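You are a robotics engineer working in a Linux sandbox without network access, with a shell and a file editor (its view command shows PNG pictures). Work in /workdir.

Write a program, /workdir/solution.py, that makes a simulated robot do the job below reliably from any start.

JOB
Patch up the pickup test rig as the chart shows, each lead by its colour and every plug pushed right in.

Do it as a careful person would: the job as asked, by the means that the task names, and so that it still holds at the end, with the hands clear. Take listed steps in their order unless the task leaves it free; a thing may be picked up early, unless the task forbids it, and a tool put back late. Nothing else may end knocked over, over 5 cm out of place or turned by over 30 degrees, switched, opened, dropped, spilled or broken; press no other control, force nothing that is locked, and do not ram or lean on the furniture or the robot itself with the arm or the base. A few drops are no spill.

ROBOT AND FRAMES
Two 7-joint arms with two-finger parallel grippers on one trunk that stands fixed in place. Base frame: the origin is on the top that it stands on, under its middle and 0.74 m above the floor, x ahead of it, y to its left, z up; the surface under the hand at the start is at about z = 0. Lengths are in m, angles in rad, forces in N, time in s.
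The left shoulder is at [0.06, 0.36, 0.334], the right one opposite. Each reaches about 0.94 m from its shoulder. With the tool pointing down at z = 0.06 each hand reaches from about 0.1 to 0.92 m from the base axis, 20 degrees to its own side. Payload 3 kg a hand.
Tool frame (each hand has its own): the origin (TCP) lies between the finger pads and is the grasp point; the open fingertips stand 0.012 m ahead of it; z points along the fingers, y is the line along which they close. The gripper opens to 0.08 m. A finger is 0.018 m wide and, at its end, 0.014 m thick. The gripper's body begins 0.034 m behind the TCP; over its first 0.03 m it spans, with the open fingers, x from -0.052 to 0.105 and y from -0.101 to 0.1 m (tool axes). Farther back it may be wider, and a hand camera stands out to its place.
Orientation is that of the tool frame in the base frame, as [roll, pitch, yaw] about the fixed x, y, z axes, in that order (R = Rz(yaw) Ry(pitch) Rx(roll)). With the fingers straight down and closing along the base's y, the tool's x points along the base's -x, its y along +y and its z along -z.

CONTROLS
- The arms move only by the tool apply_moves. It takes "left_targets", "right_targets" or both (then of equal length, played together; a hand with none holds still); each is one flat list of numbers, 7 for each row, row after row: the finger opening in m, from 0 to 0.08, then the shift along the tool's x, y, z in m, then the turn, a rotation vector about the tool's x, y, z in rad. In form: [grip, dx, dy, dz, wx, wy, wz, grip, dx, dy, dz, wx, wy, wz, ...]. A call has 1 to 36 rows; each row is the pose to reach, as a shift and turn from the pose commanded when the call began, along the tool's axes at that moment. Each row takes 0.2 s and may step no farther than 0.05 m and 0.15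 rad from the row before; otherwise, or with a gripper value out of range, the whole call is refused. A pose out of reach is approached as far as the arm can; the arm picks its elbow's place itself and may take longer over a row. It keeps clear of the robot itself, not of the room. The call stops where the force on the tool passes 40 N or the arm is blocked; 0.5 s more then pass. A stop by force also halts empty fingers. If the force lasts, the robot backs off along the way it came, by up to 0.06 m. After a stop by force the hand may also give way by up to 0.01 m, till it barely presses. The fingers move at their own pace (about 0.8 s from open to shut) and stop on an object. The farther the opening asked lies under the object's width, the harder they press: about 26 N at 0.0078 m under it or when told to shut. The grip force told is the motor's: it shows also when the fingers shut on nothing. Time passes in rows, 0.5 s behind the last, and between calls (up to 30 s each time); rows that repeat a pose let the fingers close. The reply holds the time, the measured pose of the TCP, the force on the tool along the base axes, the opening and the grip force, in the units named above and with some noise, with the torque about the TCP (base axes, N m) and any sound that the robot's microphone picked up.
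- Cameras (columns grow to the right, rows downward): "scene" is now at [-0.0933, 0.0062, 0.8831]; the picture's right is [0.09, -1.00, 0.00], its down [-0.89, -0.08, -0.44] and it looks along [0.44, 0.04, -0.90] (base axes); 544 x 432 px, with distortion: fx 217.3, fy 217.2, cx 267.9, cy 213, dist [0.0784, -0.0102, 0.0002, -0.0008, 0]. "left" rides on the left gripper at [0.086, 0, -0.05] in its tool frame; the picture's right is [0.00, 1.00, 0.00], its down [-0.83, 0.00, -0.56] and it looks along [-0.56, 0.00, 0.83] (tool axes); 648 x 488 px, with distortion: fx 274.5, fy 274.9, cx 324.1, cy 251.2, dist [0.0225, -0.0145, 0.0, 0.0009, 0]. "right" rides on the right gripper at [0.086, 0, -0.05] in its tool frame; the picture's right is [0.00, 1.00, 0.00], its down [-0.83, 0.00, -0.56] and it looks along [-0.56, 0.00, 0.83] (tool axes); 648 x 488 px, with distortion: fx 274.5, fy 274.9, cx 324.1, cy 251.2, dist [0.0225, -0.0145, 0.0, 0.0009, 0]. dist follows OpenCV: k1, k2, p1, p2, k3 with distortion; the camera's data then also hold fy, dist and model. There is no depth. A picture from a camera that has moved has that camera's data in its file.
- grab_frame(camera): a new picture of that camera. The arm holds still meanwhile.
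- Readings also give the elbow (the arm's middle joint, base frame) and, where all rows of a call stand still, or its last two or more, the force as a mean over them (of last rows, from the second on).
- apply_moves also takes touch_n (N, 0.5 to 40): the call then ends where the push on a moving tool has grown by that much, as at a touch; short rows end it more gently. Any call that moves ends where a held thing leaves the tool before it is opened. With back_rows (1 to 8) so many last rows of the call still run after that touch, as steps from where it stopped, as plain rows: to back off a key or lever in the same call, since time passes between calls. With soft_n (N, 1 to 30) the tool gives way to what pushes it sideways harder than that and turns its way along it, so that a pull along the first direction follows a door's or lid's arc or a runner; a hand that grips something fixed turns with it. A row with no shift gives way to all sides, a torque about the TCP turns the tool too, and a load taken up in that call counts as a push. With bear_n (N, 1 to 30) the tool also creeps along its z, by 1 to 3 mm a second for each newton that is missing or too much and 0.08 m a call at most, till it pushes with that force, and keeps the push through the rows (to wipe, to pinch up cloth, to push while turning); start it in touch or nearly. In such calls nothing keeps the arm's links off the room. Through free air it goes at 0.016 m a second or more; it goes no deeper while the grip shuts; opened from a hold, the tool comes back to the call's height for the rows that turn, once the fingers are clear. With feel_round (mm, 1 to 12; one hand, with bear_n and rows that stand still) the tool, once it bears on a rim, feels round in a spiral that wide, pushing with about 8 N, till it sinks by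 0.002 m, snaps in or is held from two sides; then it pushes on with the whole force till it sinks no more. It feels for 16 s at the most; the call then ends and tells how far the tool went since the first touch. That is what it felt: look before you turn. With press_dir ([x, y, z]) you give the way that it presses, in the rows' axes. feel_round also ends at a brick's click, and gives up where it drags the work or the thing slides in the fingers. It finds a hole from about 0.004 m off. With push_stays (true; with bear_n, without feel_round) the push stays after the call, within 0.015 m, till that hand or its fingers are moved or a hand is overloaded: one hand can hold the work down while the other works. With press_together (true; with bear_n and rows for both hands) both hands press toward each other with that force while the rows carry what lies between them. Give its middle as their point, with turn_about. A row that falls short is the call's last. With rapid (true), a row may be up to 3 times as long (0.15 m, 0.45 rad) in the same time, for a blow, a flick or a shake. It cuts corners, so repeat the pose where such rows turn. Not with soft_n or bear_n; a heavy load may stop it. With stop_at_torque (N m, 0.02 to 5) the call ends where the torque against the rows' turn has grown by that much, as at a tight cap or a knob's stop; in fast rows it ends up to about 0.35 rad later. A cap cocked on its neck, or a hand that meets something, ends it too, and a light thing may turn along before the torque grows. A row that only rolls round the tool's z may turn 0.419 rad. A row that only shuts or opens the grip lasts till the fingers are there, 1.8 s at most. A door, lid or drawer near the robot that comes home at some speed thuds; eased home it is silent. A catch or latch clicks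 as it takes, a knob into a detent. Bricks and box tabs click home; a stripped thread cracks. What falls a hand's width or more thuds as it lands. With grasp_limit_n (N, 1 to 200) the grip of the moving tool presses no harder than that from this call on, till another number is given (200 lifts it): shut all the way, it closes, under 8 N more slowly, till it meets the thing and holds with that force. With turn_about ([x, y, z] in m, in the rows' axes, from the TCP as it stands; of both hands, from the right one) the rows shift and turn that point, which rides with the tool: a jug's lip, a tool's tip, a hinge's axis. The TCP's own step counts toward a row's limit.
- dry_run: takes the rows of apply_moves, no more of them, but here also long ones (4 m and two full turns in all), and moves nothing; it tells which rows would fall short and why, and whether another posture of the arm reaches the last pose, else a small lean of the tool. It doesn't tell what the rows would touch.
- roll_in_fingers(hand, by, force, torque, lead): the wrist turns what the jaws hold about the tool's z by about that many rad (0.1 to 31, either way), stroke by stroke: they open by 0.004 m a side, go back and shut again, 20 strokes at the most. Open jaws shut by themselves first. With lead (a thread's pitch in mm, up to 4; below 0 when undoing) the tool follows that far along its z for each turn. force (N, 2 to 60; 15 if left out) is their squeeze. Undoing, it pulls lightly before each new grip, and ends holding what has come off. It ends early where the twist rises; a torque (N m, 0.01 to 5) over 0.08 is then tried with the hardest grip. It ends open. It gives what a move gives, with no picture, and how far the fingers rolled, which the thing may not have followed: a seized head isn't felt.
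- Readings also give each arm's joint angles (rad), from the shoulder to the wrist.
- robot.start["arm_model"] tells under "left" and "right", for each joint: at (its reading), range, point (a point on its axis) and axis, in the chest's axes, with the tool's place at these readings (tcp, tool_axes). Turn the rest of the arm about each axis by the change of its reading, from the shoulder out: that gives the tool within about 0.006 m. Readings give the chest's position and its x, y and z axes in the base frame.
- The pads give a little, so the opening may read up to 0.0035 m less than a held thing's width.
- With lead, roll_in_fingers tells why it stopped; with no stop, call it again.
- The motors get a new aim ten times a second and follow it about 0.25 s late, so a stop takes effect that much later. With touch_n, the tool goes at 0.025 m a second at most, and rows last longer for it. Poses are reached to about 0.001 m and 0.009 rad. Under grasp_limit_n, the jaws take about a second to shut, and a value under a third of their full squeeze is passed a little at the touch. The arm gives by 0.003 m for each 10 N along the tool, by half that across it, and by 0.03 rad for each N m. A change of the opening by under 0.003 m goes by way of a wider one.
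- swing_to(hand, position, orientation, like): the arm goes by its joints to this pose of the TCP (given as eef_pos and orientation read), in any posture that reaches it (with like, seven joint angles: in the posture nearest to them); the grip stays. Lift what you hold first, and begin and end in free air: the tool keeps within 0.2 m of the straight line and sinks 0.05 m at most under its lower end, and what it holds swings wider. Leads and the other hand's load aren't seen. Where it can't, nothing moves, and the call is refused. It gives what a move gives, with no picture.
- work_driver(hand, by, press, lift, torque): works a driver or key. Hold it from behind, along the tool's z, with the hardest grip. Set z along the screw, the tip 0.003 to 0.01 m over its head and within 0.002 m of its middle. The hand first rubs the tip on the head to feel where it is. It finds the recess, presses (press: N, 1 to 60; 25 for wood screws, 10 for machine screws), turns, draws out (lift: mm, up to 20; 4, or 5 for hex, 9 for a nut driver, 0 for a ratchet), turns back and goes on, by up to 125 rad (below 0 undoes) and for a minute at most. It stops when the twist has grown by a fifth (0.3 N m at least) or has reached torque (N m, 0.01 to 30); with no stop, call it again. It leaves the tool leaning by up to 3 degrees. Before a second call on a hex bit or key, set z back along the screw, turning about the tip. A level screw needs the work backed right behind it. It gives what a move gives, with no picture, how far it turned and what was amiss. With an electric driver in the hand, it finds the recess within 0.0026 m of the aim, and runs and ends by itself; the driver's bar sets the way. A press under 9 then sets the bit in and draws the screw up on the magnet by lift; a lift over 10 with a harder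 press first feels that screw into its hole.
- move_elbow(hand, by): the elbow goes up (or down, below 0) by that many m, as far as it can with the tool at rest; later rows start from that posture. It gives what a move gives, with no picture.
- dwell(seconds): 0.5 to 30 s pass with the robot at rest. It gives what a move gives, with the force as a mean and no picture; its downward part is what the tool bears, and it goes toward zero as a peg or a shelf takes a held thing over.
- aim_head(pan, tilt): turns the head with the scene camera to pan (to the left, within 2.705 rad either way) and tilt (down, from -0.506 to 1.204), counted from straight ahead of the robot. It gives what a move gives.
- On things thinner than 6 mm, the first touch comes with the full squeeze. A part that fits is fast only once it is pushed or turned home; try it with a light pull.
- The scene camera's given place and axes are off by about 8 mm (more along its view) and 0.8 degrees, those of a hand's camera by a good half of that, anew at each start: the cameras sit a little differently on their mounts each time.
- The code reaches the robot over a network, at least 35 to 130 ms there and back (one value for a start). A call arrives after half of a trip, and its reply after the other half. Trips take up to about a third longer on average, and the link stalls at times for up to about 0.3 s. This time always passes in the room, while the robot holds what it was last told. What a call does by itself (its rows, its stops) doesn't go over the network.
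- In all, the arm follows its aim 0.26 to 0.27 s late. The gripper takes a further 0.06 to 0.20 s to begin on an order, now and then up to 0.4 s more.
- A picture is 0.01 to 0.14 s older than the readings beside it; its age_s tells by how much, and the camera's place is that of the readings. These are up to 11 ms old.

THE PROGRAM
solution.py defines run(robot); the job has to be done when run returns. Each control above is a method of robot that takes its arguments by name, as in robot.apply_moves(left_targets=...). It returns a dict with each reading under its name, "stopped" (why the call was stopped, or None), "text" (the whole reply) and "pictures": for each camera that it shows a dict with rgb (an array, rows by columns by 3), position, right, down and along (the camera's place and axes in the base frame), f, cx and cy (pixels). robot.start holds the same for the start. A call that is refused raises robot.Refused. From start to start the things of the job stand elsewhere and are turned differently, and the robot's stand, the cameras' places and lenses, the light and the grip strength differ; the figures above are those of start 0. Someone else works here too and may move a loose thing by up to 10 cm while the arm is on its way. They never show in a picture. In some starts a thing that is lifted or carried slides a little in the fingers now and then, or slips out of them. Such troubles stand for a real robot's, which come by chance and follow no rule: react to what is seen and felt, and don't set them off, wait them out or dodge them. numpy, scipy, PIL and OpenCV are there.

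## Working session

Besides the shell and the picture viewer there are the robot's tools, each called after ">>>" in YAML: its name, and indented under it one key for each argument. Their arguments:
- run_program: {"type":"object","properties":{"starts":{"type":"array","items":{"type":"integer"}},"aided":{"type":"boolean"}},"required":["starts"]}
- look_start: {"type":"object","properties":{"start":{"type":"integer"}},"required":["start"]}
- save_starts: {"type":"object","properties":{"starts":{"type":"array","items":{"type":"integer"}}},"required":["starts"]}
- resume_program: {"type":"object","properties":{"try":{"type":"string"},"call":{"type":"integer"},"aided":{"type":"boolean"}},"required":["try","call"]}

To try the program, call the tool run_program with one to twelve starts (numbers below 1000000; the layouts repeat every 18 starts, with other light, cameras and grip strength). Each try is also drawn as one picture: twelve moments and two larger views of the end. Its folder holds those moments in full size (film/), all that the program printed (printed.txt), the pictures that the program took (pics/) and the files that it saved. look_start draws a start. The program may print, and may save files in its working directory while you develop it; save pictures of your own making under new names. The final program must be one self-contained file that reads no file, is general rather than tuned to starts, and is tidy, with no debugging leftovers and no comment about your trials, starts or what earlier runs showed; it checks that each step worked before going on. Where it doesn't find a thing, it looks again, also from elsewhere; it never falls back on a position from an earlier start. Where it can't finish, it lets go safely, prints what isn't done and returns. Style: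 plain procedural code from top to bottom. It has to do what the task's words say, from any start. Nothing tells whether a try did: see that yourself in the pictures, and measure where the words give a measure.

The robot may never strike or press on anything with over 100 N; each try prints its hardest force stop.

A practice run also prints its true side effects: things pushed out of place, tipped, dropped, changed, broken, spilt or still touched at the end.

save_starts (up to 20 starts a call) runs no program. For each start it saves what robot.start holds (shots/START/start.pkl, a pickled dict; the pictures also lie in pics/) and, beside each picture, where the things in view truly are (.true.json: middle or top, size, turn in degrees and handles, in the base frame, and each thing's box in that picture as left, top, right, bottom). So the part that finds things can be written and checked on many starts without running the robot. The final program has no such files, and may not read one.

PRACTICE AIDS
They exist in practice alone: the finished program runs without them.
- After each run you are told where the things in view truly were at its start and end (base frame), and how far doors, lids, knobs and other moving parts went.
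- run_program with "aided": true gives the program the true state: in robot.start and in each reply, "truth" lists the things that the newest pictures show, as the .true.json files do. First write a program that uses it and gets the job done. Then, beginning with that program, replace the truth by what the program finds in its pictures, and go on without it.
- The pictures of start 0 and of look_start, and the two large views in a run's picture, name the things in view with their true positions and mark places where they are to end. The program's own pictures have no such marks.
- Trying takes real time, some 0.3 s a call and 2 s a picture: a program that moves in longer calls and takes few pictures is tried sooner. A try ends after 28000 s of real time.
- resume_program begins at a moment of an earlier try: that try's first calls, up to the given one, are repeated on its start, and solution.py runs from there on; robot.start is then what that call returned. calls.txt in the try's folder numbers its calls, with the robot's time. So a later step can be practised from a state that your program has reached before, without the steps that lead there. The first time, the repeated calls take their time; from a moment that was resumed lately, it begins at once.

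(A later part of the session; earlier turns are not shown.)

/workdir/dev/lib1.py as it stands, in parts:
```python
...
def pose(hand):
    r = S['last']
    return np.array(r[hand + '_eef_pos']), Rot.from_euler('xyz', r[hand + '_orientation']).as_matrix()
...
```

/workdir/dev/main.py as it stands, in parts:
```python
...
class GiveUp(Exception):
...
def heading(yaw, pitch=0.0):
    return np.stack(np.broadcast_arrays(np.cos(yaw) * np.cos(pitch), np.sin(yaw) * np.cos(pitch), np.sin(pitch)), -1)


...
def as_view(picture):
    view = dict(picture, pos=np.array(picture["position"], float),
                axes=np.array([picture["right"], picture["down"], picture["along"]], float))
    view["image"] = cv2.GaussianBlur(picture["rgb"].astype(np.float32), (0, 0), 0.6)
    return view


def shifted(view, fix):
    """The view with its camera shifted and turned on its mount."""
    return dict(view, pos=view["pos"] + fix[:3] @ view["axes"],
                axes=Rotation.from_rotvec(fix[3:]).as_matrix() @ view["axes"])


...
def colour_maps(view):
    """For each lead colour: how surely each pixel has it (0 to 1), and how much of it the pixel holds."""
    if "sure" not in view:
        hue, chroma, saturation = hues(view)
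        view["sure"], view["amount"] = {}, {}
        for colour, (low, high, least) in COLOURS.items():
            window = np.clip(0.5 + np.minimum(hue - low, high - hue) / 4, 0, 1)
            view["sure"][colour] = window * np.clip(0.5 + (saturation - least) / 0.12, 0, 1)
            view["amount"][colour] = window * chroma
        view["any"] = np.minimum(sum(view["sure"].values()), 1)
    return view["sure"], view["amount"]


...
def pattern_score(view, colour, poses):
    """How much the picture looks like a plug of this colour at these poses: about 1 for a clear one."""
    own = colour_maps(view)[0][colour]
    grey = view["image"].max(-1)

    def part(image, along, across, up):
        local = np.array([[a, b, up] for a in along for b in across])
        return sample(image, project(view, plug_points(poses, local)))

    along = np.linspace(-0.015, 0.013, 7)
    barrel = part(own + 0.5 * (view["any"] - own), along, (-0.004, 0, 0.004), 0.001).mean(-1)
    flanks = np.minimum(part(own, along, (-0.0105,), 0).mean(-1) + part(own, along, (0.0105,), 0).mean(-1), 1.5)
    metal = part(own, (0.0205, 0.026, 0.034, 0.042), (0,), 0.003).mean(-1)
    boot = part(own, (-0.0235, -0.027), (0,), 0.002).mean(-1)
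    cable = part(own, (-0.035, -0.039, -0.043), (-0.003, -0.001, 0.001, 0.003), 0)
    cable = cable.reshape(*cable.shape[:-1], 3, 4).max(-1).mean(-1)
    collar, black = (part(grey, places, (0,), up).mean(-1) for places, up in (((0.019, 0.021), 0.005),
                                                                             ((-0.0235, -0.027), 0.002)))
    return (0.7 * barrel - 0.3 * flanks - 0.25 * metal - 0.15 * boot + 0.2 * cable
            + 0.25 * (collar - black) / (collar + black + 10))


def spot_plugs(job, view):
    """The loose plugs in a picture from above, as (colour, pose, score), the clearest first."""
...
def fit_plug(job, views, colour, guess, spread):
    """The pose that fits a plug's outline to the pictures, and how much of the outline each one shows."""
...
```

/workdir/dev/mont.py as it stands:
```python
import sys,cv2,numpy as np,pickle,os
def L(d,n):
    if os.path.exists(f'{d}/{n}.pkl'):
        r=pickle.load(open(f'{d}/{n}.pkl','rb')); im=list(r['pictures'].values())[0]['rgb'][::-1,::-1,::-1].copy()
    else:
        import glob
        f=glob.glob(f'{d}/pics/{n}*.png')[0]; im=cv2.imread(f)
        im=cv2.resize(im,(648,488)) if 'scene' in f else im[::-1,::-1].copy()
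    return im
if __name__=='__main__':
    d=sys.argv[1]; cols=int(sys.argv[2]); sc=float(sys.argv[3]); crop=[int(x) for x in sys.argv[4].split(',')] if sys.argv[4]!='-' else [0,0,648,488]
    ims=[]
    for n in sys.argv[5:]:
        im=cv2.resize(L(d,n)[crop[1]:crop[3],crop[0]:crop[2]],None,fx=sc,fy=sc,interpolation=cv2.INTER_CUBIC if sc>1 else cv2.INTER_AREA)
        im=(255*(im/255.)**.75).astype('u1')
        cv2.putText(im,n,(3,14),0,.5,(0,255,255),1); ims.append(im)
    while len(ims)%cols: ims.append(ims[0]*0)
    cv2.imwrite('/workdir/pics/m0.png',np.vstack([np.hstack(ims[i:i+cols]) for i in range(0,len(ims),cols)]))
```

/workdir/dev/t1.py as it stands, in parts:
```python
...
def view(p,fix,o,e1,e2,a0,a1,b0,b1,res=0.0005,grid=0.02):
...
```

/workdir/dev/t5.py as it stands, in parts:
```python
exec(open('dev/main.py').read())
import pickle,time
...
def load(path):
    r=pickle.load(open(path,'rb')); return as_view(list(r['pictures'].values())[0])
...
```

View /workdir/start0/pics/000_scene.png

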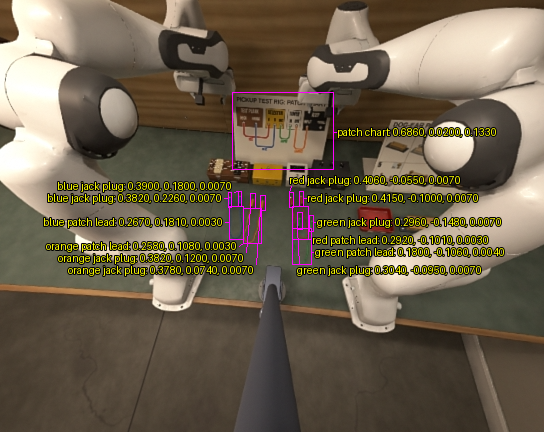

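```bash
cd /workdir && python3 dev/mont.py runs/004_start0 2 1 - over pre0 pre1 held1 && python3 -c "
import pickle
r=pickle.load(open('runs/004_start0/over.pkl','rb'));print(r.keys()); print(r.get('truth'))
"
```

```text
dict_keys(['stopped', 'text', 'taken', 'truth', 'pictures'])
[{'name': 'red patch lead', 'centre': [0.292, -0.101, 0.003], 'corners': [[0.227, -0.1, 0.002], [0.228, -0.131, 0.002], [0.375, -0.108, 0.007], [0.367, -0.063, 0.007]], 'top_z': 0.007}, {'name': 'red jack plug', 'centre': [0.406, -0.055, 0.007], 'size': [0.013, 0.013, 0.077], 'yaw': 101.0, 'tilt': 90, 'foot_top_z': [0.0, 0.013]}, {'name': 'red jack plug', 'centre': [0.415, -0.1, 0.007], 'size': [0.013, 0.013, 0.077], 'yaw': 101.0, 'tilt': 90, 'foot_top_z': [0.0, 0.013]}, {'name': 'blue patch lead', 'centre': [0.267, 0.181, 0.003], 'corners': [[0.199, 0.184, 0.002], [0.202, 0.158, 0.002], [0.351, 0.173, 0.007], [0.342, 0.218, 0.007]], 'top_z': 0.007}, {'name': 'blue jack plug', 'centre': [0.382, 0.226, 0.007], 'size': [0.013, 0.013, 0.077], 'yaw': 101.0, 'tilt': 90, 'foot_top_z': [0.0, 0.013]}, {'name': 'blue jack plug', 'centre': [0.39, 0.18, 0.007], 'size': [0.013, 0.013, 0.077], 'yaw': 101.0, 'tilt': 90, 'foot_top_z': [0.0, 0.013]}, {'name': 'green patch lead', 'centre': [0.18, -0.106, 0.004], 'corners': [[0.117, -0.115, 0.002], [0.256, -0.143, 0.007], [0.264, -0.09, 0.008], [0.12, -0.077, 0.002]], 'top_z': 0.008}, {'name': 'green jack plug', 'centre': [0.304, -0.095, 0.007], 'size': [0.013, 0.013, 0.077], 'yaw': 82.0, 'tilt': 89, 'foot_top_z': [-0.001, 0.014]}, {'name': 'green jack plug', 'centre': [0.296, -0.148, 0.007], 'size': [0.013, 0.013, 0.077], 'yaw': 83.0, 'tilt': 90, 'foot_top_z': [0.0, 0.013]}, {'name': 'orange patch lead', 'centre': [0.258, 0.108, 0.003], 'corners': [[0.186, 0.102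, 0.002], [0.337, 0.077, 0.007], [0.341, 0.123, 0.007], [0.194, 0.13, 0.002]], 'top_z': 0.007}, {'name': 'orange jack plug', 'centre': [0.382, 0.12, 0.007], 'size': [0.013, 0.013, 0.077], 'yaw': 85.0, 'tilt': 90, 'foot_top_z': [0.0, 0.013]}, {'name': 'orange jack plug', 'centre': [0.378, 0.074, 0.007], 'size': [0.013, 0.013, 0.077], 'yaw': 85.0, 'tilt': 90, 'foot_top_z': [0.0, 0.013]}, {'name': 'red scrap tray', 'centre': [0.33, -0.415, 0.014], 'size': [0.13, 0.11, 0.028], 'yaw': -90.0, 'tilt': 0, 'foot_top_z': [0.0, 0.028]}, {'name': 'pickup leaflet', 'centre': [0.579, -0.61, 0.133], 'size': [0.42, 0.193, 0.265], 'yaw': -90.0, 'tilt': 0, 'foot_top_z': [0.0, 0.265]}, {'name': 'patch chart', 'centre': [0.686, 0.02, 0.133], 'size': [0.42, 0.193, 0.265], 'yaw': -90.0, 'tilt': 0, 'foot_top_z': [0.0, 0.265]}]
```

View /workdir/pics/m0.png

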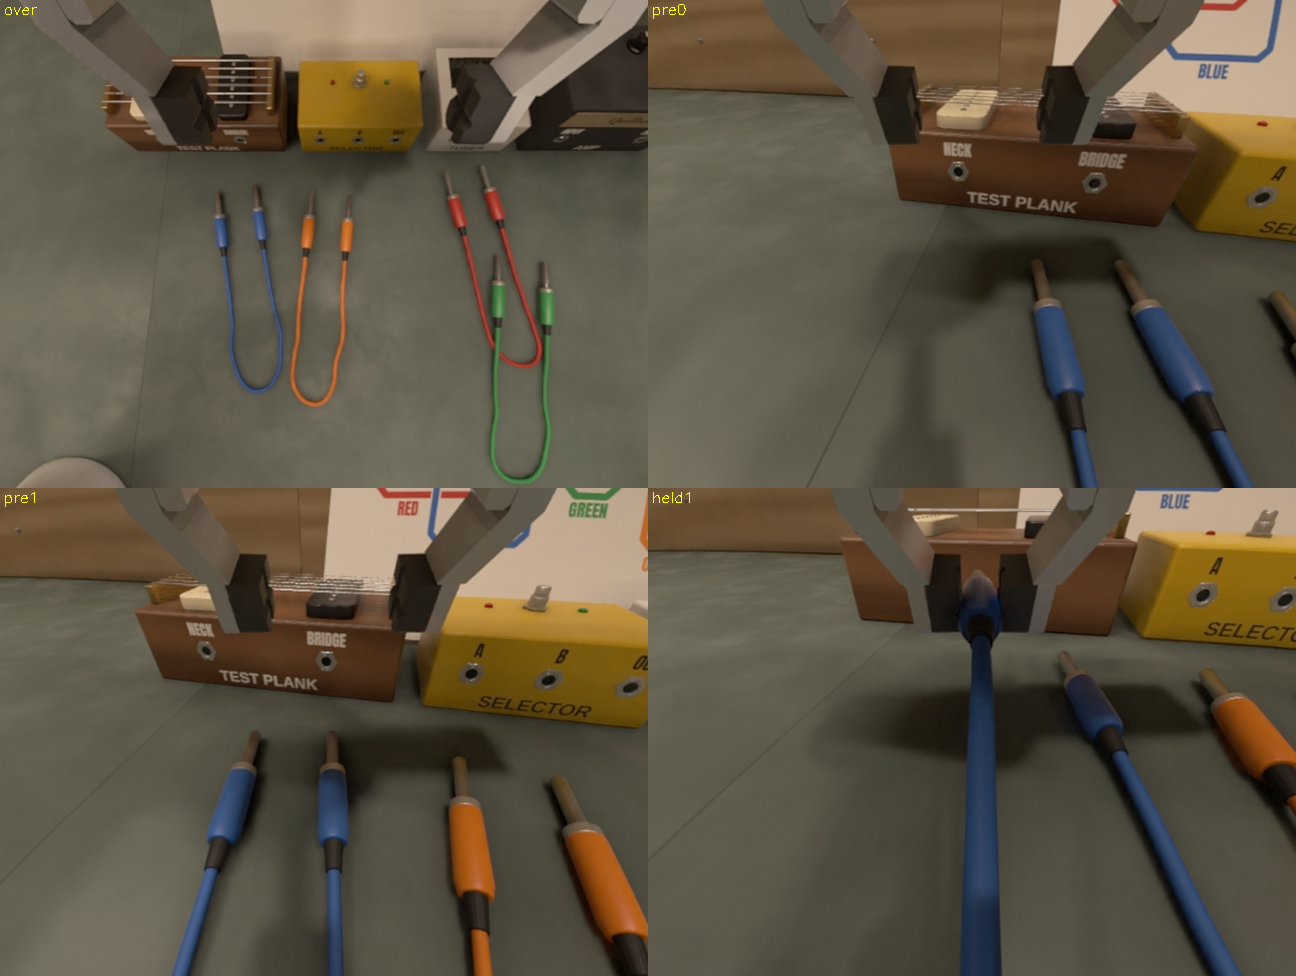

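```bash
cd /workdir && python3 - <<'E'
s=open('dev/main.py').read()
s=s.replace('''            view["sure"][colour] = window * np.clip(0.5 + (saturation - least) / 0.12, 0, 1)
            view["amount"][colour] = window * chroma
''','''            view["amount"][colour] = amount = window * chroma
            share = amount / (cv2.dilate(amount, np.ones((7, 7))) + 1)    # leaves out the blur round thin things
            view["sure"][colour] = np.clip(0.5 + np.minimum((saturation - least) / 0.12, (share - 0.5) / 0.25), 0, window)
''')
s=s.replace('''    barrel = part(own + 0.5 * (view["any"] - own), along, (-0.004, 0, 0.004), 0.001).mean(-1)
''','''    barrel = part(own + 0.4 * (view["any"] - own), along, (-0.0042, 0, 0.0042), 0)
    barrel = barrel.reshape(*barrel.shape[:-1], 7, 3).min(-1).mean(-1)
''')
open('dev/main.py','w').write(s)
E
cat > dev/t6.py <<'E'
exec(open('dev/main.py').read())
import pickle,time
np.set_printoptions(suppress=True,precision=4,linewidth=200)
def load(path):
    r=pickle.load(open(path,'rb')); return as_view(list(r['pictures'].values())[0])
fl,_=pickle.load(open('runs/004_start0/fix.pkl','rb'))
job=dict(origin=np.array([.4743,.0607,0]),yaw=0.,plugged={})
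bal=np.array([92,85,65.]); bal=bal.mean()/bal
def L(n): return dict(shifted(load(f'runs/004_start0/{n}.pkl'),fl),balance=bal)
v=L('over'); t=time.time(); pl=spot_plugs(job,v); print(time.time()-t)
for p in pl: print(p)
g=[p for p in pl if p[0]=='blue' and p[1][1]>.2][0][1]
vs=[L('pre0'),L('pre1')]; t=time.time(); pose,sh=fit_plug(job,vs,'blue',g,(0.0015, 0.0015, 0.002, 0.05, 0.06)); print(pose,sh,pose[:3]+.0135*heading(pose[3]),time.time()-t,[pattern_score(v,'blue',pose) for v in vs+[L('pre2')]])
E
python3 dev/t6.py
```

```text
2.035775899887085
('green', array([ 0.2818, -0.1473,  0.0067, -0.1309,  0.    ]), np.float32(1.0260617))
('green', array([ 0.2893, -0.0948,  0.0067, -0.1309,  0.    ]), np.float32(1.0174778))
('red', array([ 0.3913, -0.0588,  0.0067,  0.2618,  0.    ]), np.float32(1.0146316))
('red', array([ 0.4003, -0.1038,  0.0067,  0.2618,  0.    ]), np.float32(1.0135225))
('orange', array([0.3673, 0.1197, 0.0067, 0.    , 0.    ]), np.float32(0.9989606))
('blue', array([0.3688, 0.2232, 0.0067, 0.2618, 0.    ]), np.float32(0.98860407))
('orange', array([ 0.3628,  0.0732,  0.0067, -0.1309,  0.    ]), np.float32(0.9872735))
('blue', array([0.3778, 0.1782, 0.0067, 0.1309, 0.    ]), np.float32(0.96989703))
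[ 0.3696  0.2221  0.0065  0.1794 -0.0646] [0.6977 0.6405] [0.3829 0.2245 0.0065] 0.28669285774230957 [np.float32(1.0205557), np.float32(0.9794671), np.float32(0.87119085)]
```

```bash
cd /workdir && cat dev/main.py dev/dbg.py > solution.py
```

```text
(no output)
```

>>> run_program:
  starts: [0,1]
  aided: true

```text
start 0: the program ran to its end; ended at 362 s after 276 calls; force stops 0; side effects: none; picture: runs/007_start0/film.png
truly, at the start (base frame, m): red patch lead middle [0.292, -0.101, 0.003]; red jack plug middle [0.406, -0.055, 0.007], turned 101.0 degrees; red jack plug middle [0.415, -0.1, 0.007], turned 101.0 degrees; blue patch lead middle [0.267, 0.181, 0.003]; blue jack plug middle [0.382, 0.226, 0.007], turned 101.0 degrees; blue jack plug middle [0.39, 0.18, 0.007], turned 101.0 degrees; green patch lead middle [0.18, -0.106, 0.004]; green jack plug middle [0.304, -0.095, 0.007], turned 82.0 degrees; green jack plug middle [0.296, -0.148, 0.007], turned 83.0 degrees; orange patch lead middle [0.258, 0.108, 0.003]; orange jack plug middle [0.382, 0.12, 0.007], turned 85.0 degrees; orange jack plug middle [0.378, 0.074, 0.007], turned 85.0 degrees; patch chart middle [0.686, 0.02, 0.133], turned -90.0 degrees
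truly, at the end (base frame, m): red patch lead middle [0.291, -0.099, 0.003]; red jack plug middle [0.405, -0.049, 0.007], turned 103.0 degrees; red jack plug middle [0.416, -0.105, 0.007], turned 98.0 degrees; blue patch lead middle [0.267, 0.181, 0.003]; blue jack plug middle [0.382, 0.226, 0.007], turned 101.0 degrees; blue jack plug middle [0.39, 0.18, 0.007], turned 101.0 degrees; green patch lead middle [0.346, -0.017, 0.016]; green jack plug middle [0.466, 0.018, 0.03], turned 90.0 degrees; green jack plug middle [0.466, -0.051, 0.03], turned 90.0 degrees; orange patch lead middle [0.327, -0.176, 0.012]; orange jack plug middle [0.394, -0.073, 0.007], turned 127.0 degrees; orange jack plug middle [0.466, -0.174, 0.03], turned 90.0 degrees; pickup leaflet middle [0.579, -0.61, 0.133], turned -90.0 degrees; patch chart middle [0.686, 0.02, 0.133], turned -90.0 degrees; red scrap tray middle [0.33, -0.415, 0.014], turned -90.0 degrees; new copper coil middle [0.3, -0.785, 0.006], turned -82.0 degrees
0.6] g 0.0039    
    #260 343.1 l n7 [0.4076, -0.0811, 0.0267] F [0.1, 0.2, -0.6] g 0.0039 4 stopped in row 7 (left hand): the force on the tool changed by as much as was asked; the commanded pose now li  
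    #261 344.1 l n2 [0.4048, -0.0817, 0.1103] F [-0.3, 0.8, 0.0] g 0.0039    
rake None [0.0s]
    #262 346.3 l n8 [0.3862, 0.0308, 0.2812] F [-0.6, -0.1, 0.0] g 0.0796    
    view v059 
spot_plugs o(0.382 -0.080 37 s1.03) r(0.403 -0.107 7 s1.00) b(0.369 0.225 15 s0.99) b(0.378 0.180 7 s0.96) r(0.327 -0.357 0 s0.70) r(0.366 -0.366 0 s0.65) r(0.394 -0.050 15 s0.56) r(0.286 -0.350 157 s0.50) r(0.370 -0.356 105 s0.47) [2.9s]
next_step orange (array([ 0.3824, -0.0797,  0.0071,  0.6545,  0.    ]), 6) [0.0s]
    #264 351.3 l n7 [0.3941, -0.0417, 0.1146] F [-0.4, 0.5, 0.0] g 0.0796    
    view v060 examine
    #266 352.7 l n5 [0.432, -0.0917, 0.1136] F [-0.2, 0.2, -0.4] g 0.0796    ['left hand out of reach, approached as far as the arm can:row 3 (row 3: joint 1 at its end (1 is at the shoulder); short by 0.03 m and 0.0 rad)']
    view v061 examine
fit_plug (0.3839 -0.0795 0.0063 y37 p0.0) [0.84 0.81] centre [ 0.3946 -0.0713  0.0063] true [([0.394, -0.072, 0.007], 37.0, 87), ([0.466, -0.174, 0.03], 0.0, 90)] [0.1s]
examine [0.98, 1.02] [0.8s]
    dry left hand would fall short: row 6, 7, 8, 9, 10, 11, 12 (row 6: joint 1, 7 at its end (1 is at the shoulder); short by 0.004 m and 0.087 rad; another posture of the arm reaches the last pose)
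    dry left hand would fall short: row 6, 7, 8, 9, 10 (row 6: joint 1, 7 at its end (1 is at the shoulder); short by 0.008 m and 0.14 rad; another posture of the arm reaches the last pose)
    dry left hand would fall short: row 6, 7, 8, 9 (row 6: joint 1, 7 at its end (1 is at the shoulder); short by 0.008 m and 0.122 rad; another posture of the arm reaches the last pose)
    dry left hand would fall short: row 6, 7, 8 (row 6: joint 1, 7 at its end (1 is at the shoulder); short by 0.008 m and 0.105 rad; another posture of the arm reaches the last pose)
reachable_grasp None [0.0s]
    #272 356.9 l n8 [0.4072, -0.0839, 0.0523] F [0.1, 0.0, -0.1] g 0.0045    
    #273 358.9 l n7 [0.4066, -0.0841, 0.0272] F [0.9, -0.1, 0.8] g 0.0045 4 stopped in row 7 (left hand): the force on the tool changed by as much as was asked; the commanded pose now li  
    #274 360.0 l n2 [0.4046, -0.0839, 0.1093] F [0.0, -0.2, 0.1] g 0.0045    
rake None [0.0s]
    #275 362.2 l n8 [0.3859, 0.0339, 0.281] F [-0.3, -0.2, 0.2] g 0.08    
    view v062

start 1: the program ran to its end; ended at 335 s after 250 calls; force stops 0; side effects: none; picture: runs/007_start1/film.png
truly, at the start (base frame, m): red patch lead middle [0.273, -0.014, 0.003]; red jack plug middle [0.393, -0.044, 0.007], turned 65.0 degrees; red jack plug middle [0.374, -0.086, 0.007], turned 65.0 degrees; blue patch lead middle [0.28, 0.189, 0.003]; blue jack plug middle [0.4, 0.22, 0.007], turned 94.0 degrees; blue jack plug middle [0.403, 0.174, 0.007], turned 94.0 degrees; green patch lead middle [0.292, -0.249, 0.003]; green jack plug middle [0.396, -0.182, 0.007], turned 112.0 degrees; green jack plug middle [0.413, -0.225, 0.007], turned 112.0 degrees; orange patch lead middle [0.278, 0.085, 0.003];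 orange jack plug middle [0.398, 0.115, 0.007], turned 93.0 degrees; orange jack plug middle [0.401, 0.07, 0.007], turned 93.0 degrees; patch chart middle [0.686, 0.03, 0.133], turned -91.0 degrees
truly, at the end (base frame, m): red patch lead middle [0.355, 0.199, 0.02]; red jack plug middle [0.466, 0.29, 0.03], turned 90.0 degrees; red jack plug middle [0.466, 0.106, 0.03], turned 90.0 degrees; blue patch lead middle [0.35, 0.131, 0.016]; blue jack plug middle [0.466, 0.2, 0.03], turned 90.0 degrees; blue jack plug middle [0.466, 0.062, 0.03], turned 90.0 degrees; green patch lead middle [0.347, -0.017, 0.016]; green jack plug middle [0.466, 0.018, 0.03], turned 90.0 degrees; green jack plug middle [0.466, -0.051, 0.03], turned 90.0 degrees; orange patch lead middle [0.347, -0.134, 0.016]; orange jack plug middle [0.466, -0.097, 0.03], turned 89.0 degrees; orange jack plug middle [0.466, -0.174, 0.03], turned 89.0 degrees; pickup leaflet middle [0.579, -0.61, 0.133], turned -90.0 degrees; patch chart middle [0.686, 0.03, 0.133], turned -91.0 degrees; red scrap tray middle [0.33, -0.415, 0.014], turned -90.0 degrees; new copper coil middle [0.3, -0.785, 0.006], turned -82.0 degrees
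0.0401] F [-0.2, -0.1, 0.4] g 0.0118    
    #224 297.4 l n5 [0.4248, 0.0182, 0.0398] F [-2.1, -2.5, -4.0] g 0.0118 8   
    #225 299.8 l n9 [0.4453, 0.0178, 0.0398] F [-1.2, 0.2, -2.5] g 0.0118 20 stopped in row 9 (left hand): the force on the tool changed by as much as was asked; the commanded pose now li snap 
push_in True [0.0s]
    #226 301.1 l n1 [0.4452, 0.0179, 0.041] F [-0.2, 0.3, 0.2] g 0.0236    
    #227 302.3 l n3 [0.4367, 0.0175, 0.1108] F [0.0, -0.1, 0.0] g 0.0236    
    #228 304.5 l n8 [0.3836, 0.0317, 0.2827] F [-0.2, -0.2, 1.0] g 0.0799    
    view v050 
spot_plugs g(0.372 -0.197 -53 s0.96) [0.9s]
next_step green (array([ 0.3722, -0.1966,  0.0072, -0.9163,  0.    ]), 5) [0.0s]
    #230 309.6 l n8 [0.4471, -0.17, 0.1183] F [0.3, -0.3, -0.1] g 0.0799    
    view v051 examine
    #232 311.1 l n4 [0.3762, -0.2267, 0.1163] F [0.2, -0.7, -0.5] g 0.0799    
    view v052 examine
fit_plug (0.3701 -0.1940 0.0073 y-53 p-2.5) [0.69 0.66] centre [ 0.3781 -0.2049  0.0068] true [([0.466, 0.018, 0.03], 0.0, 90), ([0.377, -0.204, 0.008], -55.0, 83)] [0.1s]
examine [0.99, 1.02] [0.9s]
reachable_grasp cost 0.85 [ 0.3704 -0.1944  0.0153] yaw -53 lean 0.25 open 0.021 [0.0s]
    #235 315.8 l n12 [0.3704, -0.1932, 0.0673] F [-1.2, 0.2, -0.7] g 0.0218    
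    view v053 pick
    #237 317.1 l n2 [0.3716, -0.1948, 0.0381] F [0.2, -0.5, -0.5] g 0.0218    
    #238 318.7 l n5 [0.3701, -0.1936, 0.0165] F [-0.2, -0.3, -0.5] g 0.0218 5   
    #239 319.7 l n1 [0.3709, -0.1937, 0.0163] F [0.2, -0.8, 0.4] g 0.0116    
pick (array([-0.0472, -0.    ,  0.024 ]), array([-0.9552, -0.    ,  0.296 ])) [0.3s]
    #240 322.9 l n13 [0.3975, -0.0501, 0.0767] F [0.0, -0.6, 0.0] g 0.0116    
carry True [0.0s]
    view v054 
    #242 324.0 l n2 [0.4109, -0.0511, 0.0405] F [0.2, 1.0, -0.9] g 0.012    
    #243 324.9 l n2 [0.4177, -0.0508, 0.0404] F [0.2, -0.4, -0.1] g 0.012    
    #244 325.9 l n2 [0.4179, -0.0505, 0.0389] F [0.0, -0.3, -1.0] g 0.012    
    #245 327.5 l n5 [0.4337, -0.0506, 0.0401] F [-3.8, -0.8, 2.4] g 0.012 8   
    #246 330.0 l n9 [0.4543, -0.051, 0.0381] F [-0.4, -0.3, -0.8] g 0.012 20 stopped in row 9 (left hand): the force on the tool changed by as much as was asked; the commanded pose now li snap 
push_in True [0.0s]
    #247 331.3 l n1 [0.4541, -0.05, 0.039] F [0.5, -1.1, 0.6] g 0.0236    
    #248 332.6 l n4 [0.4455, -0.0496, 0.1121] F [0.7, 0.4, -0.1] g 0.0236    
    #249 334.9 l n8 [0.3853, 0.0367, 0.2844] F [0.6, -0.3, -0.5] g 0.0799    
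    view v055
```

View /workdir/runs/007_start1/film.png

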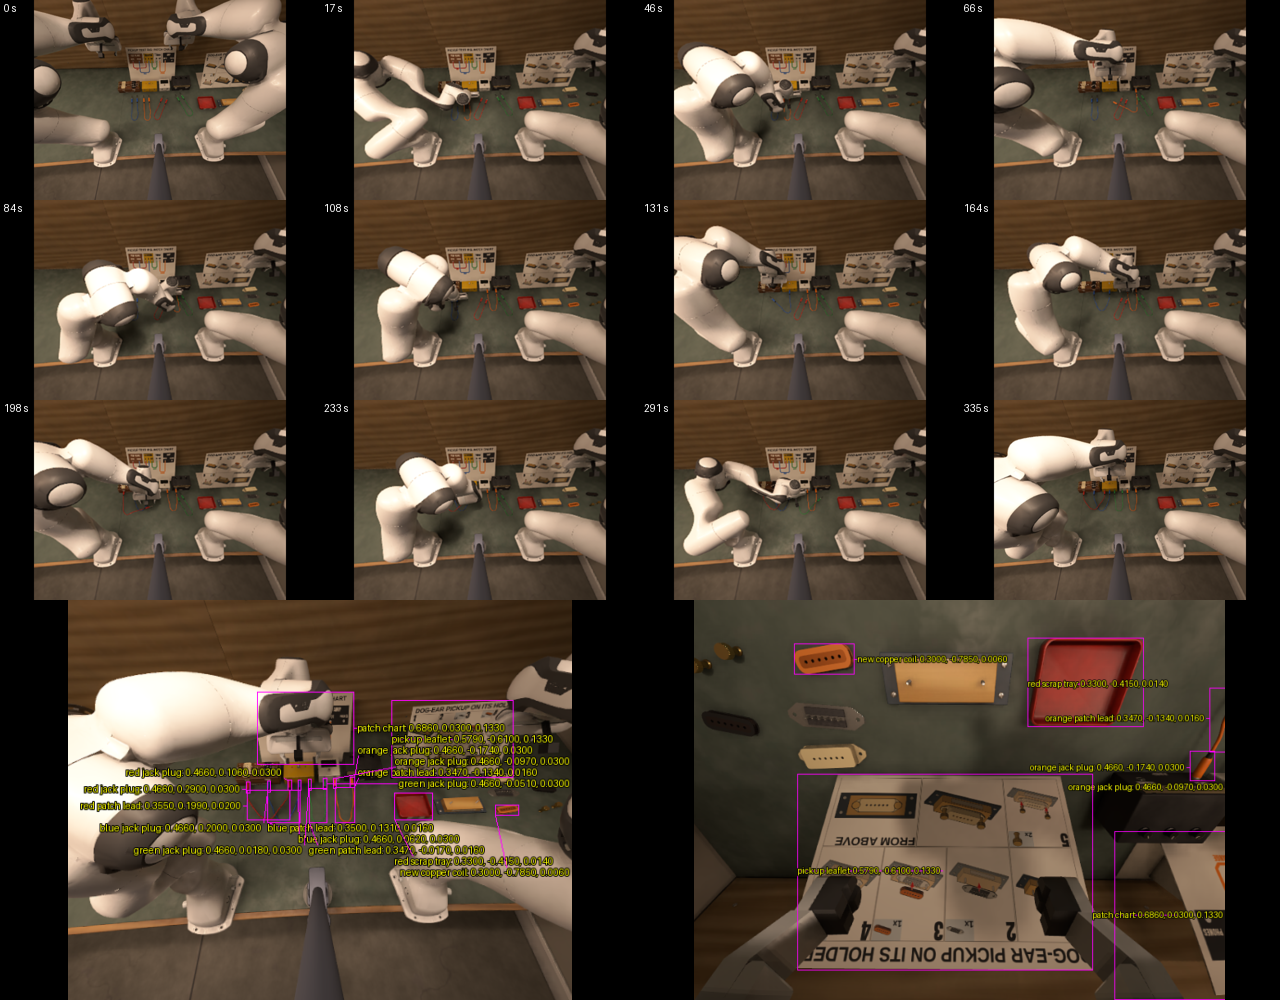

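```bash
cd /workdir && grep -v '^    #\|view v' runs/007_start1/printed.txt | cut -c1-330; echo; grep 'out of reach\|stopped' runs/007_start1/printed.txt | cut -c1-260
```

```text
adjust n 6 fix [ 0.0163  1.9197 -2.0792  1.4294  4.7708  4.3504] med 0.04 max 0.06 origin [ 0.4771  0.0621 -0.0013] yaw 0.0034 [0.4s]
adjust n 33 fix [ 0.6119 -1.6558 -4.2828 15.0974  5.6478  0.9879] med 0.19 max 0.54 origin [0.4747 0.0624 0.0004] yaw -0.0003 [1.7s]
adjust n 33 fix [ 0.6322 -1.6679 -4.2821 15.4418  5.5798  0.9599] med 0.18 max 0.55 origin [0.4747 0.0624 0.0005] yaw -0.0002 [0.8s]
calibrate True dev [[-0.0001, 0.0001, 0.0, 0.0, -0.0, -0.0001, -0.0, 0.0, 0.0], [-0.0001, -0.0, -0.0001, 0.0, 0.0001, -0.0001, -0.0, 0.0001, 0.0001], [-0.0001, 0.0001, 0.0001, 0.0001, 0.0001, -0.0001, -0.0001, 0.0, -0.0002]] [4.7s]
wires_on_chart {'red': [0, 2], 'orange': [6, 7], 'green': [4, 5], 'blue': [1, 3]} [0.2s]
spot_plugs g(0.384 -0.186 22 s1.04) g(0.402 -0.228 22 s1.01) o(0.386 0.115 7 s0.99) r(0.381 -0.038 -22 s0.99) r(0.363 -0.080 -22 s0.99) b(0.387 0.220 7 s0.99) o(0.389 0.069 7 s0.98) b(0.390 0.175 7 s0.96) [2.6s]
next_step orange (array([0.3887, 0.0689, 0.0072, 0.1309, 0.    ]), 7) [0.0s]
fit_plug (0.3887 0.0692 0.0057 y3 p0.0) [0.77 0.79] centre [0.4021 0.07   0.0058] true [([0.398, 0.115, 0.007], 3.0, 90), ([0.401, 0.07, 0.007], 3.0, 90)] [0.1s]
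examine [0.99, 0.99] [0.8s]
reachable_grasp cost 0.00 [0.3802 0.0687 0.0153] yaw 3 lean 0.25 open 0.029 [0.0s]
pick (array([-0.0571,  0.    ,  0.0242]), array([-0.9691,  0.    ,  0.2468])) [0.3s]
carry True [0.0s]
push_in True [0.0s]
spot_plugs o(0.356 0.018 60 s1.04) g(0.402 -0.228 22 s1.02) r(0.363 -0.080 -22 s1.00) b(0.387 0.220 7 s0.98) r(0.381 -0.038 -22 s0.98) b(0.390 0.175 7 s0.95) g(0.383 -0.189 22 s0.66) r(0.279 -0.362 150 s0.46) [2.0s]
next_step orange (array([0.3557, 0.0179, 0.0072, 1.0472, 0.    ]), 6) [0.0s]
fit_plug (0.3551 0.0183 0.0071 y57 p0.1) [0.77 0.8 ] centre [0.3624 0.0296 0.0071] true [([0.362, 0.028, 0.007], 57.0, 87), ([0.466, -0.174, 0.03], 0.0, 90)] [0.1s]
examine [1.05, 1.0] [0.9s]
reachable_grasp cost 0.00 [0.3506 0.0111 0.0153] yaw 57 lean 0.25 open 0.029 [0.0s]
pick (array([-0.0571, -0.    ,  0.0233]), array([-0.9684, -0.    ,  0.2492])) [0.3s]
carry True [0.0s]
push_in True [0.0s]
spot_plugs g(0.402 -0.228 22 s1.01) r(0.362 -0.080 -22 s1.00) b(0.387 0.220 7 s1.00) r(0.381 -0.038 -22 s0.99) b(0.390 0.175 7 s0.98) g(0.383 -0.189 22 s0.65) [1.9s]
next_step blue (array([0.3902, 0.1754, 0.0072, 0.1309, 0.    ]), 3) [0.0s]
fit_plug (0.3908 0.1741 0.0062 y4 p-0.0) [0.73 0.75] centre [0.4043 0.175  0.0061] true [([0.4, 0.22, 0.007], 4.0, 90), ([0.403, 0.174, 0.007], 4.0, 90)] [0.2s]
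examine [0.99, 0.99] [0.9s]
reachable_grasp cost 0.00 [0.3824 0.1735 0.0153] yaw 4 lean 0.25 open 0.029 [0.0s]
pick (array([-0.0574, -0.    ,  0.0235]), array([-0.968 , -0.    ,  0.2507])) [0.3s]
carry True [0.0s]
push_in True [0.0s]
spot_plugs g(0.402 -0.228 22 s1.02) r(0.362 -0.080 -22 s1.00) r(0.381 -0.038 -22 s0.99) b(0.392 0.207 45 s0.98) g(0.384 -0.189 22 s0.64) [1.7s]
next_step blue (array([0.3917, 0.2069, 0.0072, 0.7854, 0.    ]), 1) [0.0s]
fit_plug (0.3922 0.2065 0.0060 y43 p0.0) [0.74 0.77] centre [0.4021 0.2157 0.006 ] true [([0.401, 0.214, 0.007], 42.0, 90), ([0.466, 0.062, 0.03], 0.0, 90)] [0.2s]
examine [1.03, 1.0] [1.1s]
reachable_grasp cost 0.00 [0.386  0.2008 0.0153] yaw 43 lean 0.25 open 0.029 [0.0s]
pick (array([-0.0565,  0.    ,  0.0248]), array([-0.9694,  0.    ,  0.2454])) [0.3s]
carry True [0.0s]
push_in True [0.0s]
spot_plugs g(0.402 -0.228 22 s1.02) r(0.383 -0.038 -22 s0.99) r(0.363 -0.080 -30 s0.99) g(0.384 -0.189 22 s0.64) r(0.282 -0.362 150 s0.48) [2.1s]
next_step red (array([ 0.3827, -0.0376,  0.0072, -0.3927,  0.    ]), 0) [0.0s]
fit_plug (0.3824 -0.0382 0.0070 y-25 p-0.0) [0.75 0.77] centre [ 0.3947 -0.0438  0.007 ] true [([0.393, -0.044, 0.007], -25.0, 90), ([0.374, -0.086, 0.007], -25.0, 90)] [0.1s]
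examine [1.0, 0.99] [0.9s]
reachable_grasp cost 0.00 [ 0.3747 -0.0346  0.0153] yaw -25 lean 0.25 open 0.029 [0.0s]
pick (array([-0.0551,  0.    ,  0.0267]), array([-0.9663,  0.    ,  0.2573])) [0.3s]
carry True [0.0s]
push_in True [0.0s]
spot_plugs r(0.312 0.084 -75 s1.04) g(0.402 -0.228 22 s1.02) g(0.384 -0.189 22 s0.64) [1.4s]
next_step red (array([ 0.3122,  0.084 ,  0.0072, -1.309 ,  0.    ]), 2) [0.0s]
fit_plug (0.3123 0.0823 0.0074 y-72 p-0.0) [0.76 0.77] centre [0.3164 0.0694 0.0074] true [([0.466, 0.29, 0.03], 0.0, 90), ([0.316, 0.07, 0.007], -73.0, 87)] [0.1s]
examine [1.04, 0.99] [0.9s]
reachable_grasp cost 1.96 [0.3111 0.0761 0.0153] yaw -72 lean 0.25 open 0.025 [0.0s]
pick (array([-0.0406, -0.    ,  0.0202]), array([-0.9673, -0.    ,  0.2536])) [0.4s]
carry True [0.0s]
push_in True [0.2s]
spot_plugs g(0.402 -0.230 22 s1.02) g(0.383 -0.189 22 s0.65) [1.5s]
next_step green (array([ 0.3827, -0.1891,  0.0072,  0.3927,  0.    ]), 4) [0.0s]
fit_plug (0.3843 -0.1870 0.0070 y20 p0.0) [0.61 0.59] centre [ 0.397  -0.1823  0.007 ] true [([0.396, -0.182, 0.007], 22.0, 90), ([0.413, -0.225, 0.007], 22.0, 90)] [0.2s]
examine [0.9, 1.02] [1.0s]
reachable_grasp cost 2.33 [ 0.3763 -0.1899  0.0153] yaw 20 lean 0.25 open 0.029 [0.0s]
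pick (array([-0.0556, -0.    ,  0.0285]), array([-0.9684, -0.    ,  0.2495])) [0.3s]
carry True [0.0s]
push_in False [0.0s]
set_down None [0.0s]
spot_plugs g(0.419 0.028 22 s0.98) g(0.374 -0.195 -45 s0.95) [1.1s]
next_step green (array([0.4187, 0.0284, 0.0072, 0.3927, 0.    ]), 4) [0.0s]
fit_plug (0.4192 0.0285 0.0064 y25 p-0.0) [0.78 0.74] centre [0.4315 0.0341 0.0064] true [([0.43, 0.033, 0.007], 25.0, 90), ([0.38, -0.202, 0.008], -49.0, 83)] [0.2s]
examine [0.99, 1.0] [1.1s]
    dry left hand would fall short: row 8 (row 8: joint 1, 7 at its end (1 is at the shoulder); short by 0.091 m and 0.0 rad; another posture of the arm reaches the last pose)
reachable_grasp cost 0.50 [0.4113 0.0254 0.0153] yaw 13 lean 0.25 open 0.033 [0.0s]
pick (array([-0.0566, -0.    ,  0.0246]), array([-0.9694, -0.    ,  0.2456])) [0.3s]
carry True [0.0s]
push_in True [0.0s]
spot_plugs g(0.372 -0.197 -53 s0.96) [0.9s]
next_step green (array([ 0.3722, -0.1966,  0.0072, -0.9163,  0.    ]), 5) [0.0s]
fit_plug (0.3701 -0.1940 0.0073 y-53 p-2.5) [0.69 0.66] centre [ 0.3781 -0.2049  0.0068] true [([0.466, 0.018, 0.03], 0.0, 90), ([0.377, -0.204, 0.008], -55.0, 83)] [0.1s]
examine [0.99, 1.02] [0.9s]
reachable_grasp cost 0.85 [ 0.3704 -0.1944  0.0153] yaw -53 lean 0.25 open 0.021 [0.0s]
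pick (array([-0.0472, -0.    ,  0.024 ]), array([-0.9552, -0.    ,  0.296 ])) [0.3s]
carry True [0.0s]
push_in True [0.0s]

    #46 61.0 l n9 [0.4454, -0.1739, 0.0386] F [-2.1, 0.1, -0.3] g 0.0119 20 stopped in row 9 (left hand): the force on the tool changed by as much as was asked; the commanded pose now li snap 
    #67 91.5 l n9 [0.4454, -0.0969, 0.0375] F [0.9, -3.1, -1.7] g 0.012 20 stopped in row 9 (left hand): the force on the tool changed by as much as was asked; the commanded pose now li snap 
    #90 122.0 l n9 [0.4456, 0.062, 0.0379] F [-0.8, 0.1, -2.3] g 0.012 20 stopped in row 9 (left hand): the force on the tool changed by as much as was asked; the commanded pose now li snap 
    #113 153.2 l n9 [0.4462, 0.2, 0.039] F [-0.9, -0.5, -2.3] g 0.0116 20 stopped in row 9 (left hand): the force on the tool changed by as much as was asked; the commanded pose now li snap 
    #136 185.6 l n9 [0.4438, 0.2903, 0.04] F [0.1, 0.4, -3.1] g 0.0116 20 stopped in row 9 (left hand): the force on the tool changed by as much as was asked; the commanded pose now li snap 
    #156 214.4 l n9 [0.4534, 0.1061, 0.0406] F [5.5, -0.8, -6.3] g 0.0118 20 stopped in row 6 (left hand): the force on the tool changed by as much as was asked; the commanded pose now li  
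    #162 220.9 l n5 [0.4343, 0.1066, 0.0415] F [-0.3, -0.6, 0.4] g 0.0118 8 stopped in row 5 (left hand): the force on the tool changed by as much as was asked; the commanded pose now li  
    #167 226.1 l n5 [0.432, 0.1062, 0.0369] F [-1.7, -0.3, -0.4] g 0.0118 8 stopped in row 4 (left hand): the force on the tool changed by as much as was asked; the commanded pose now li  
    #171 230.3 l n5 [0.4326, 0.1083, 0.0396] F [-2.2, -1.0, 1.1] g 0.0118 8 stopped in row 5 (left hand): the force on the tool changed by as much as was asked; the commanded pose now li  
    #177 236.5 l n5 [0.4329, 0.1047, 0.0397] F [-0.3, 0.9, 0.5] g 0.0118 8 stopped in row 5 (left hand): the force on the tool changed by as much as was asked; the commanded pose now li  
    #182 243.3 l n9 [0.4624, 0.1062, 0.04] F [-1.6, 0.7, -1.3] g 0.0118 20 stopped in row 9 (left hand): the force on the tool changed by as much as was asked; the commanded pose now li snap 
    #195 261.8 l n5 [0.3767, -0.19, 0.0191] F [1.2, 0.3, 2.4] g 0.0297 5 stopped in row 5 (left hand): the force on the tool changed by as much as was asked; the commanded pose now li  
    #203 272.4 l n9 [0.4247, 0.016, 0.0469] F [-0.3, 0.0, -0.1] g 0.0 20 stopped in row 4 (left hand): the force on the tool changed by as much as was asked; the commanded pose now li  
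    #225 299.8 l n9 [0.4453, 0.0178, 0.0398] F [-1.2, 0.2, -2.5] g 0.0118 20 stopped in row 9 (left hand): the force on the tool changed by as much as was asked; the commanded pose now li snap 
    #246 330.0 l n9 [0.4543, -0.051, 0.0381] F [-0.4, -0.3, -0.8] g 0.012 20 stopped in row 9 (left hand): the force on the tool changed by as much as was asked; the commanded pose now li snap 
```

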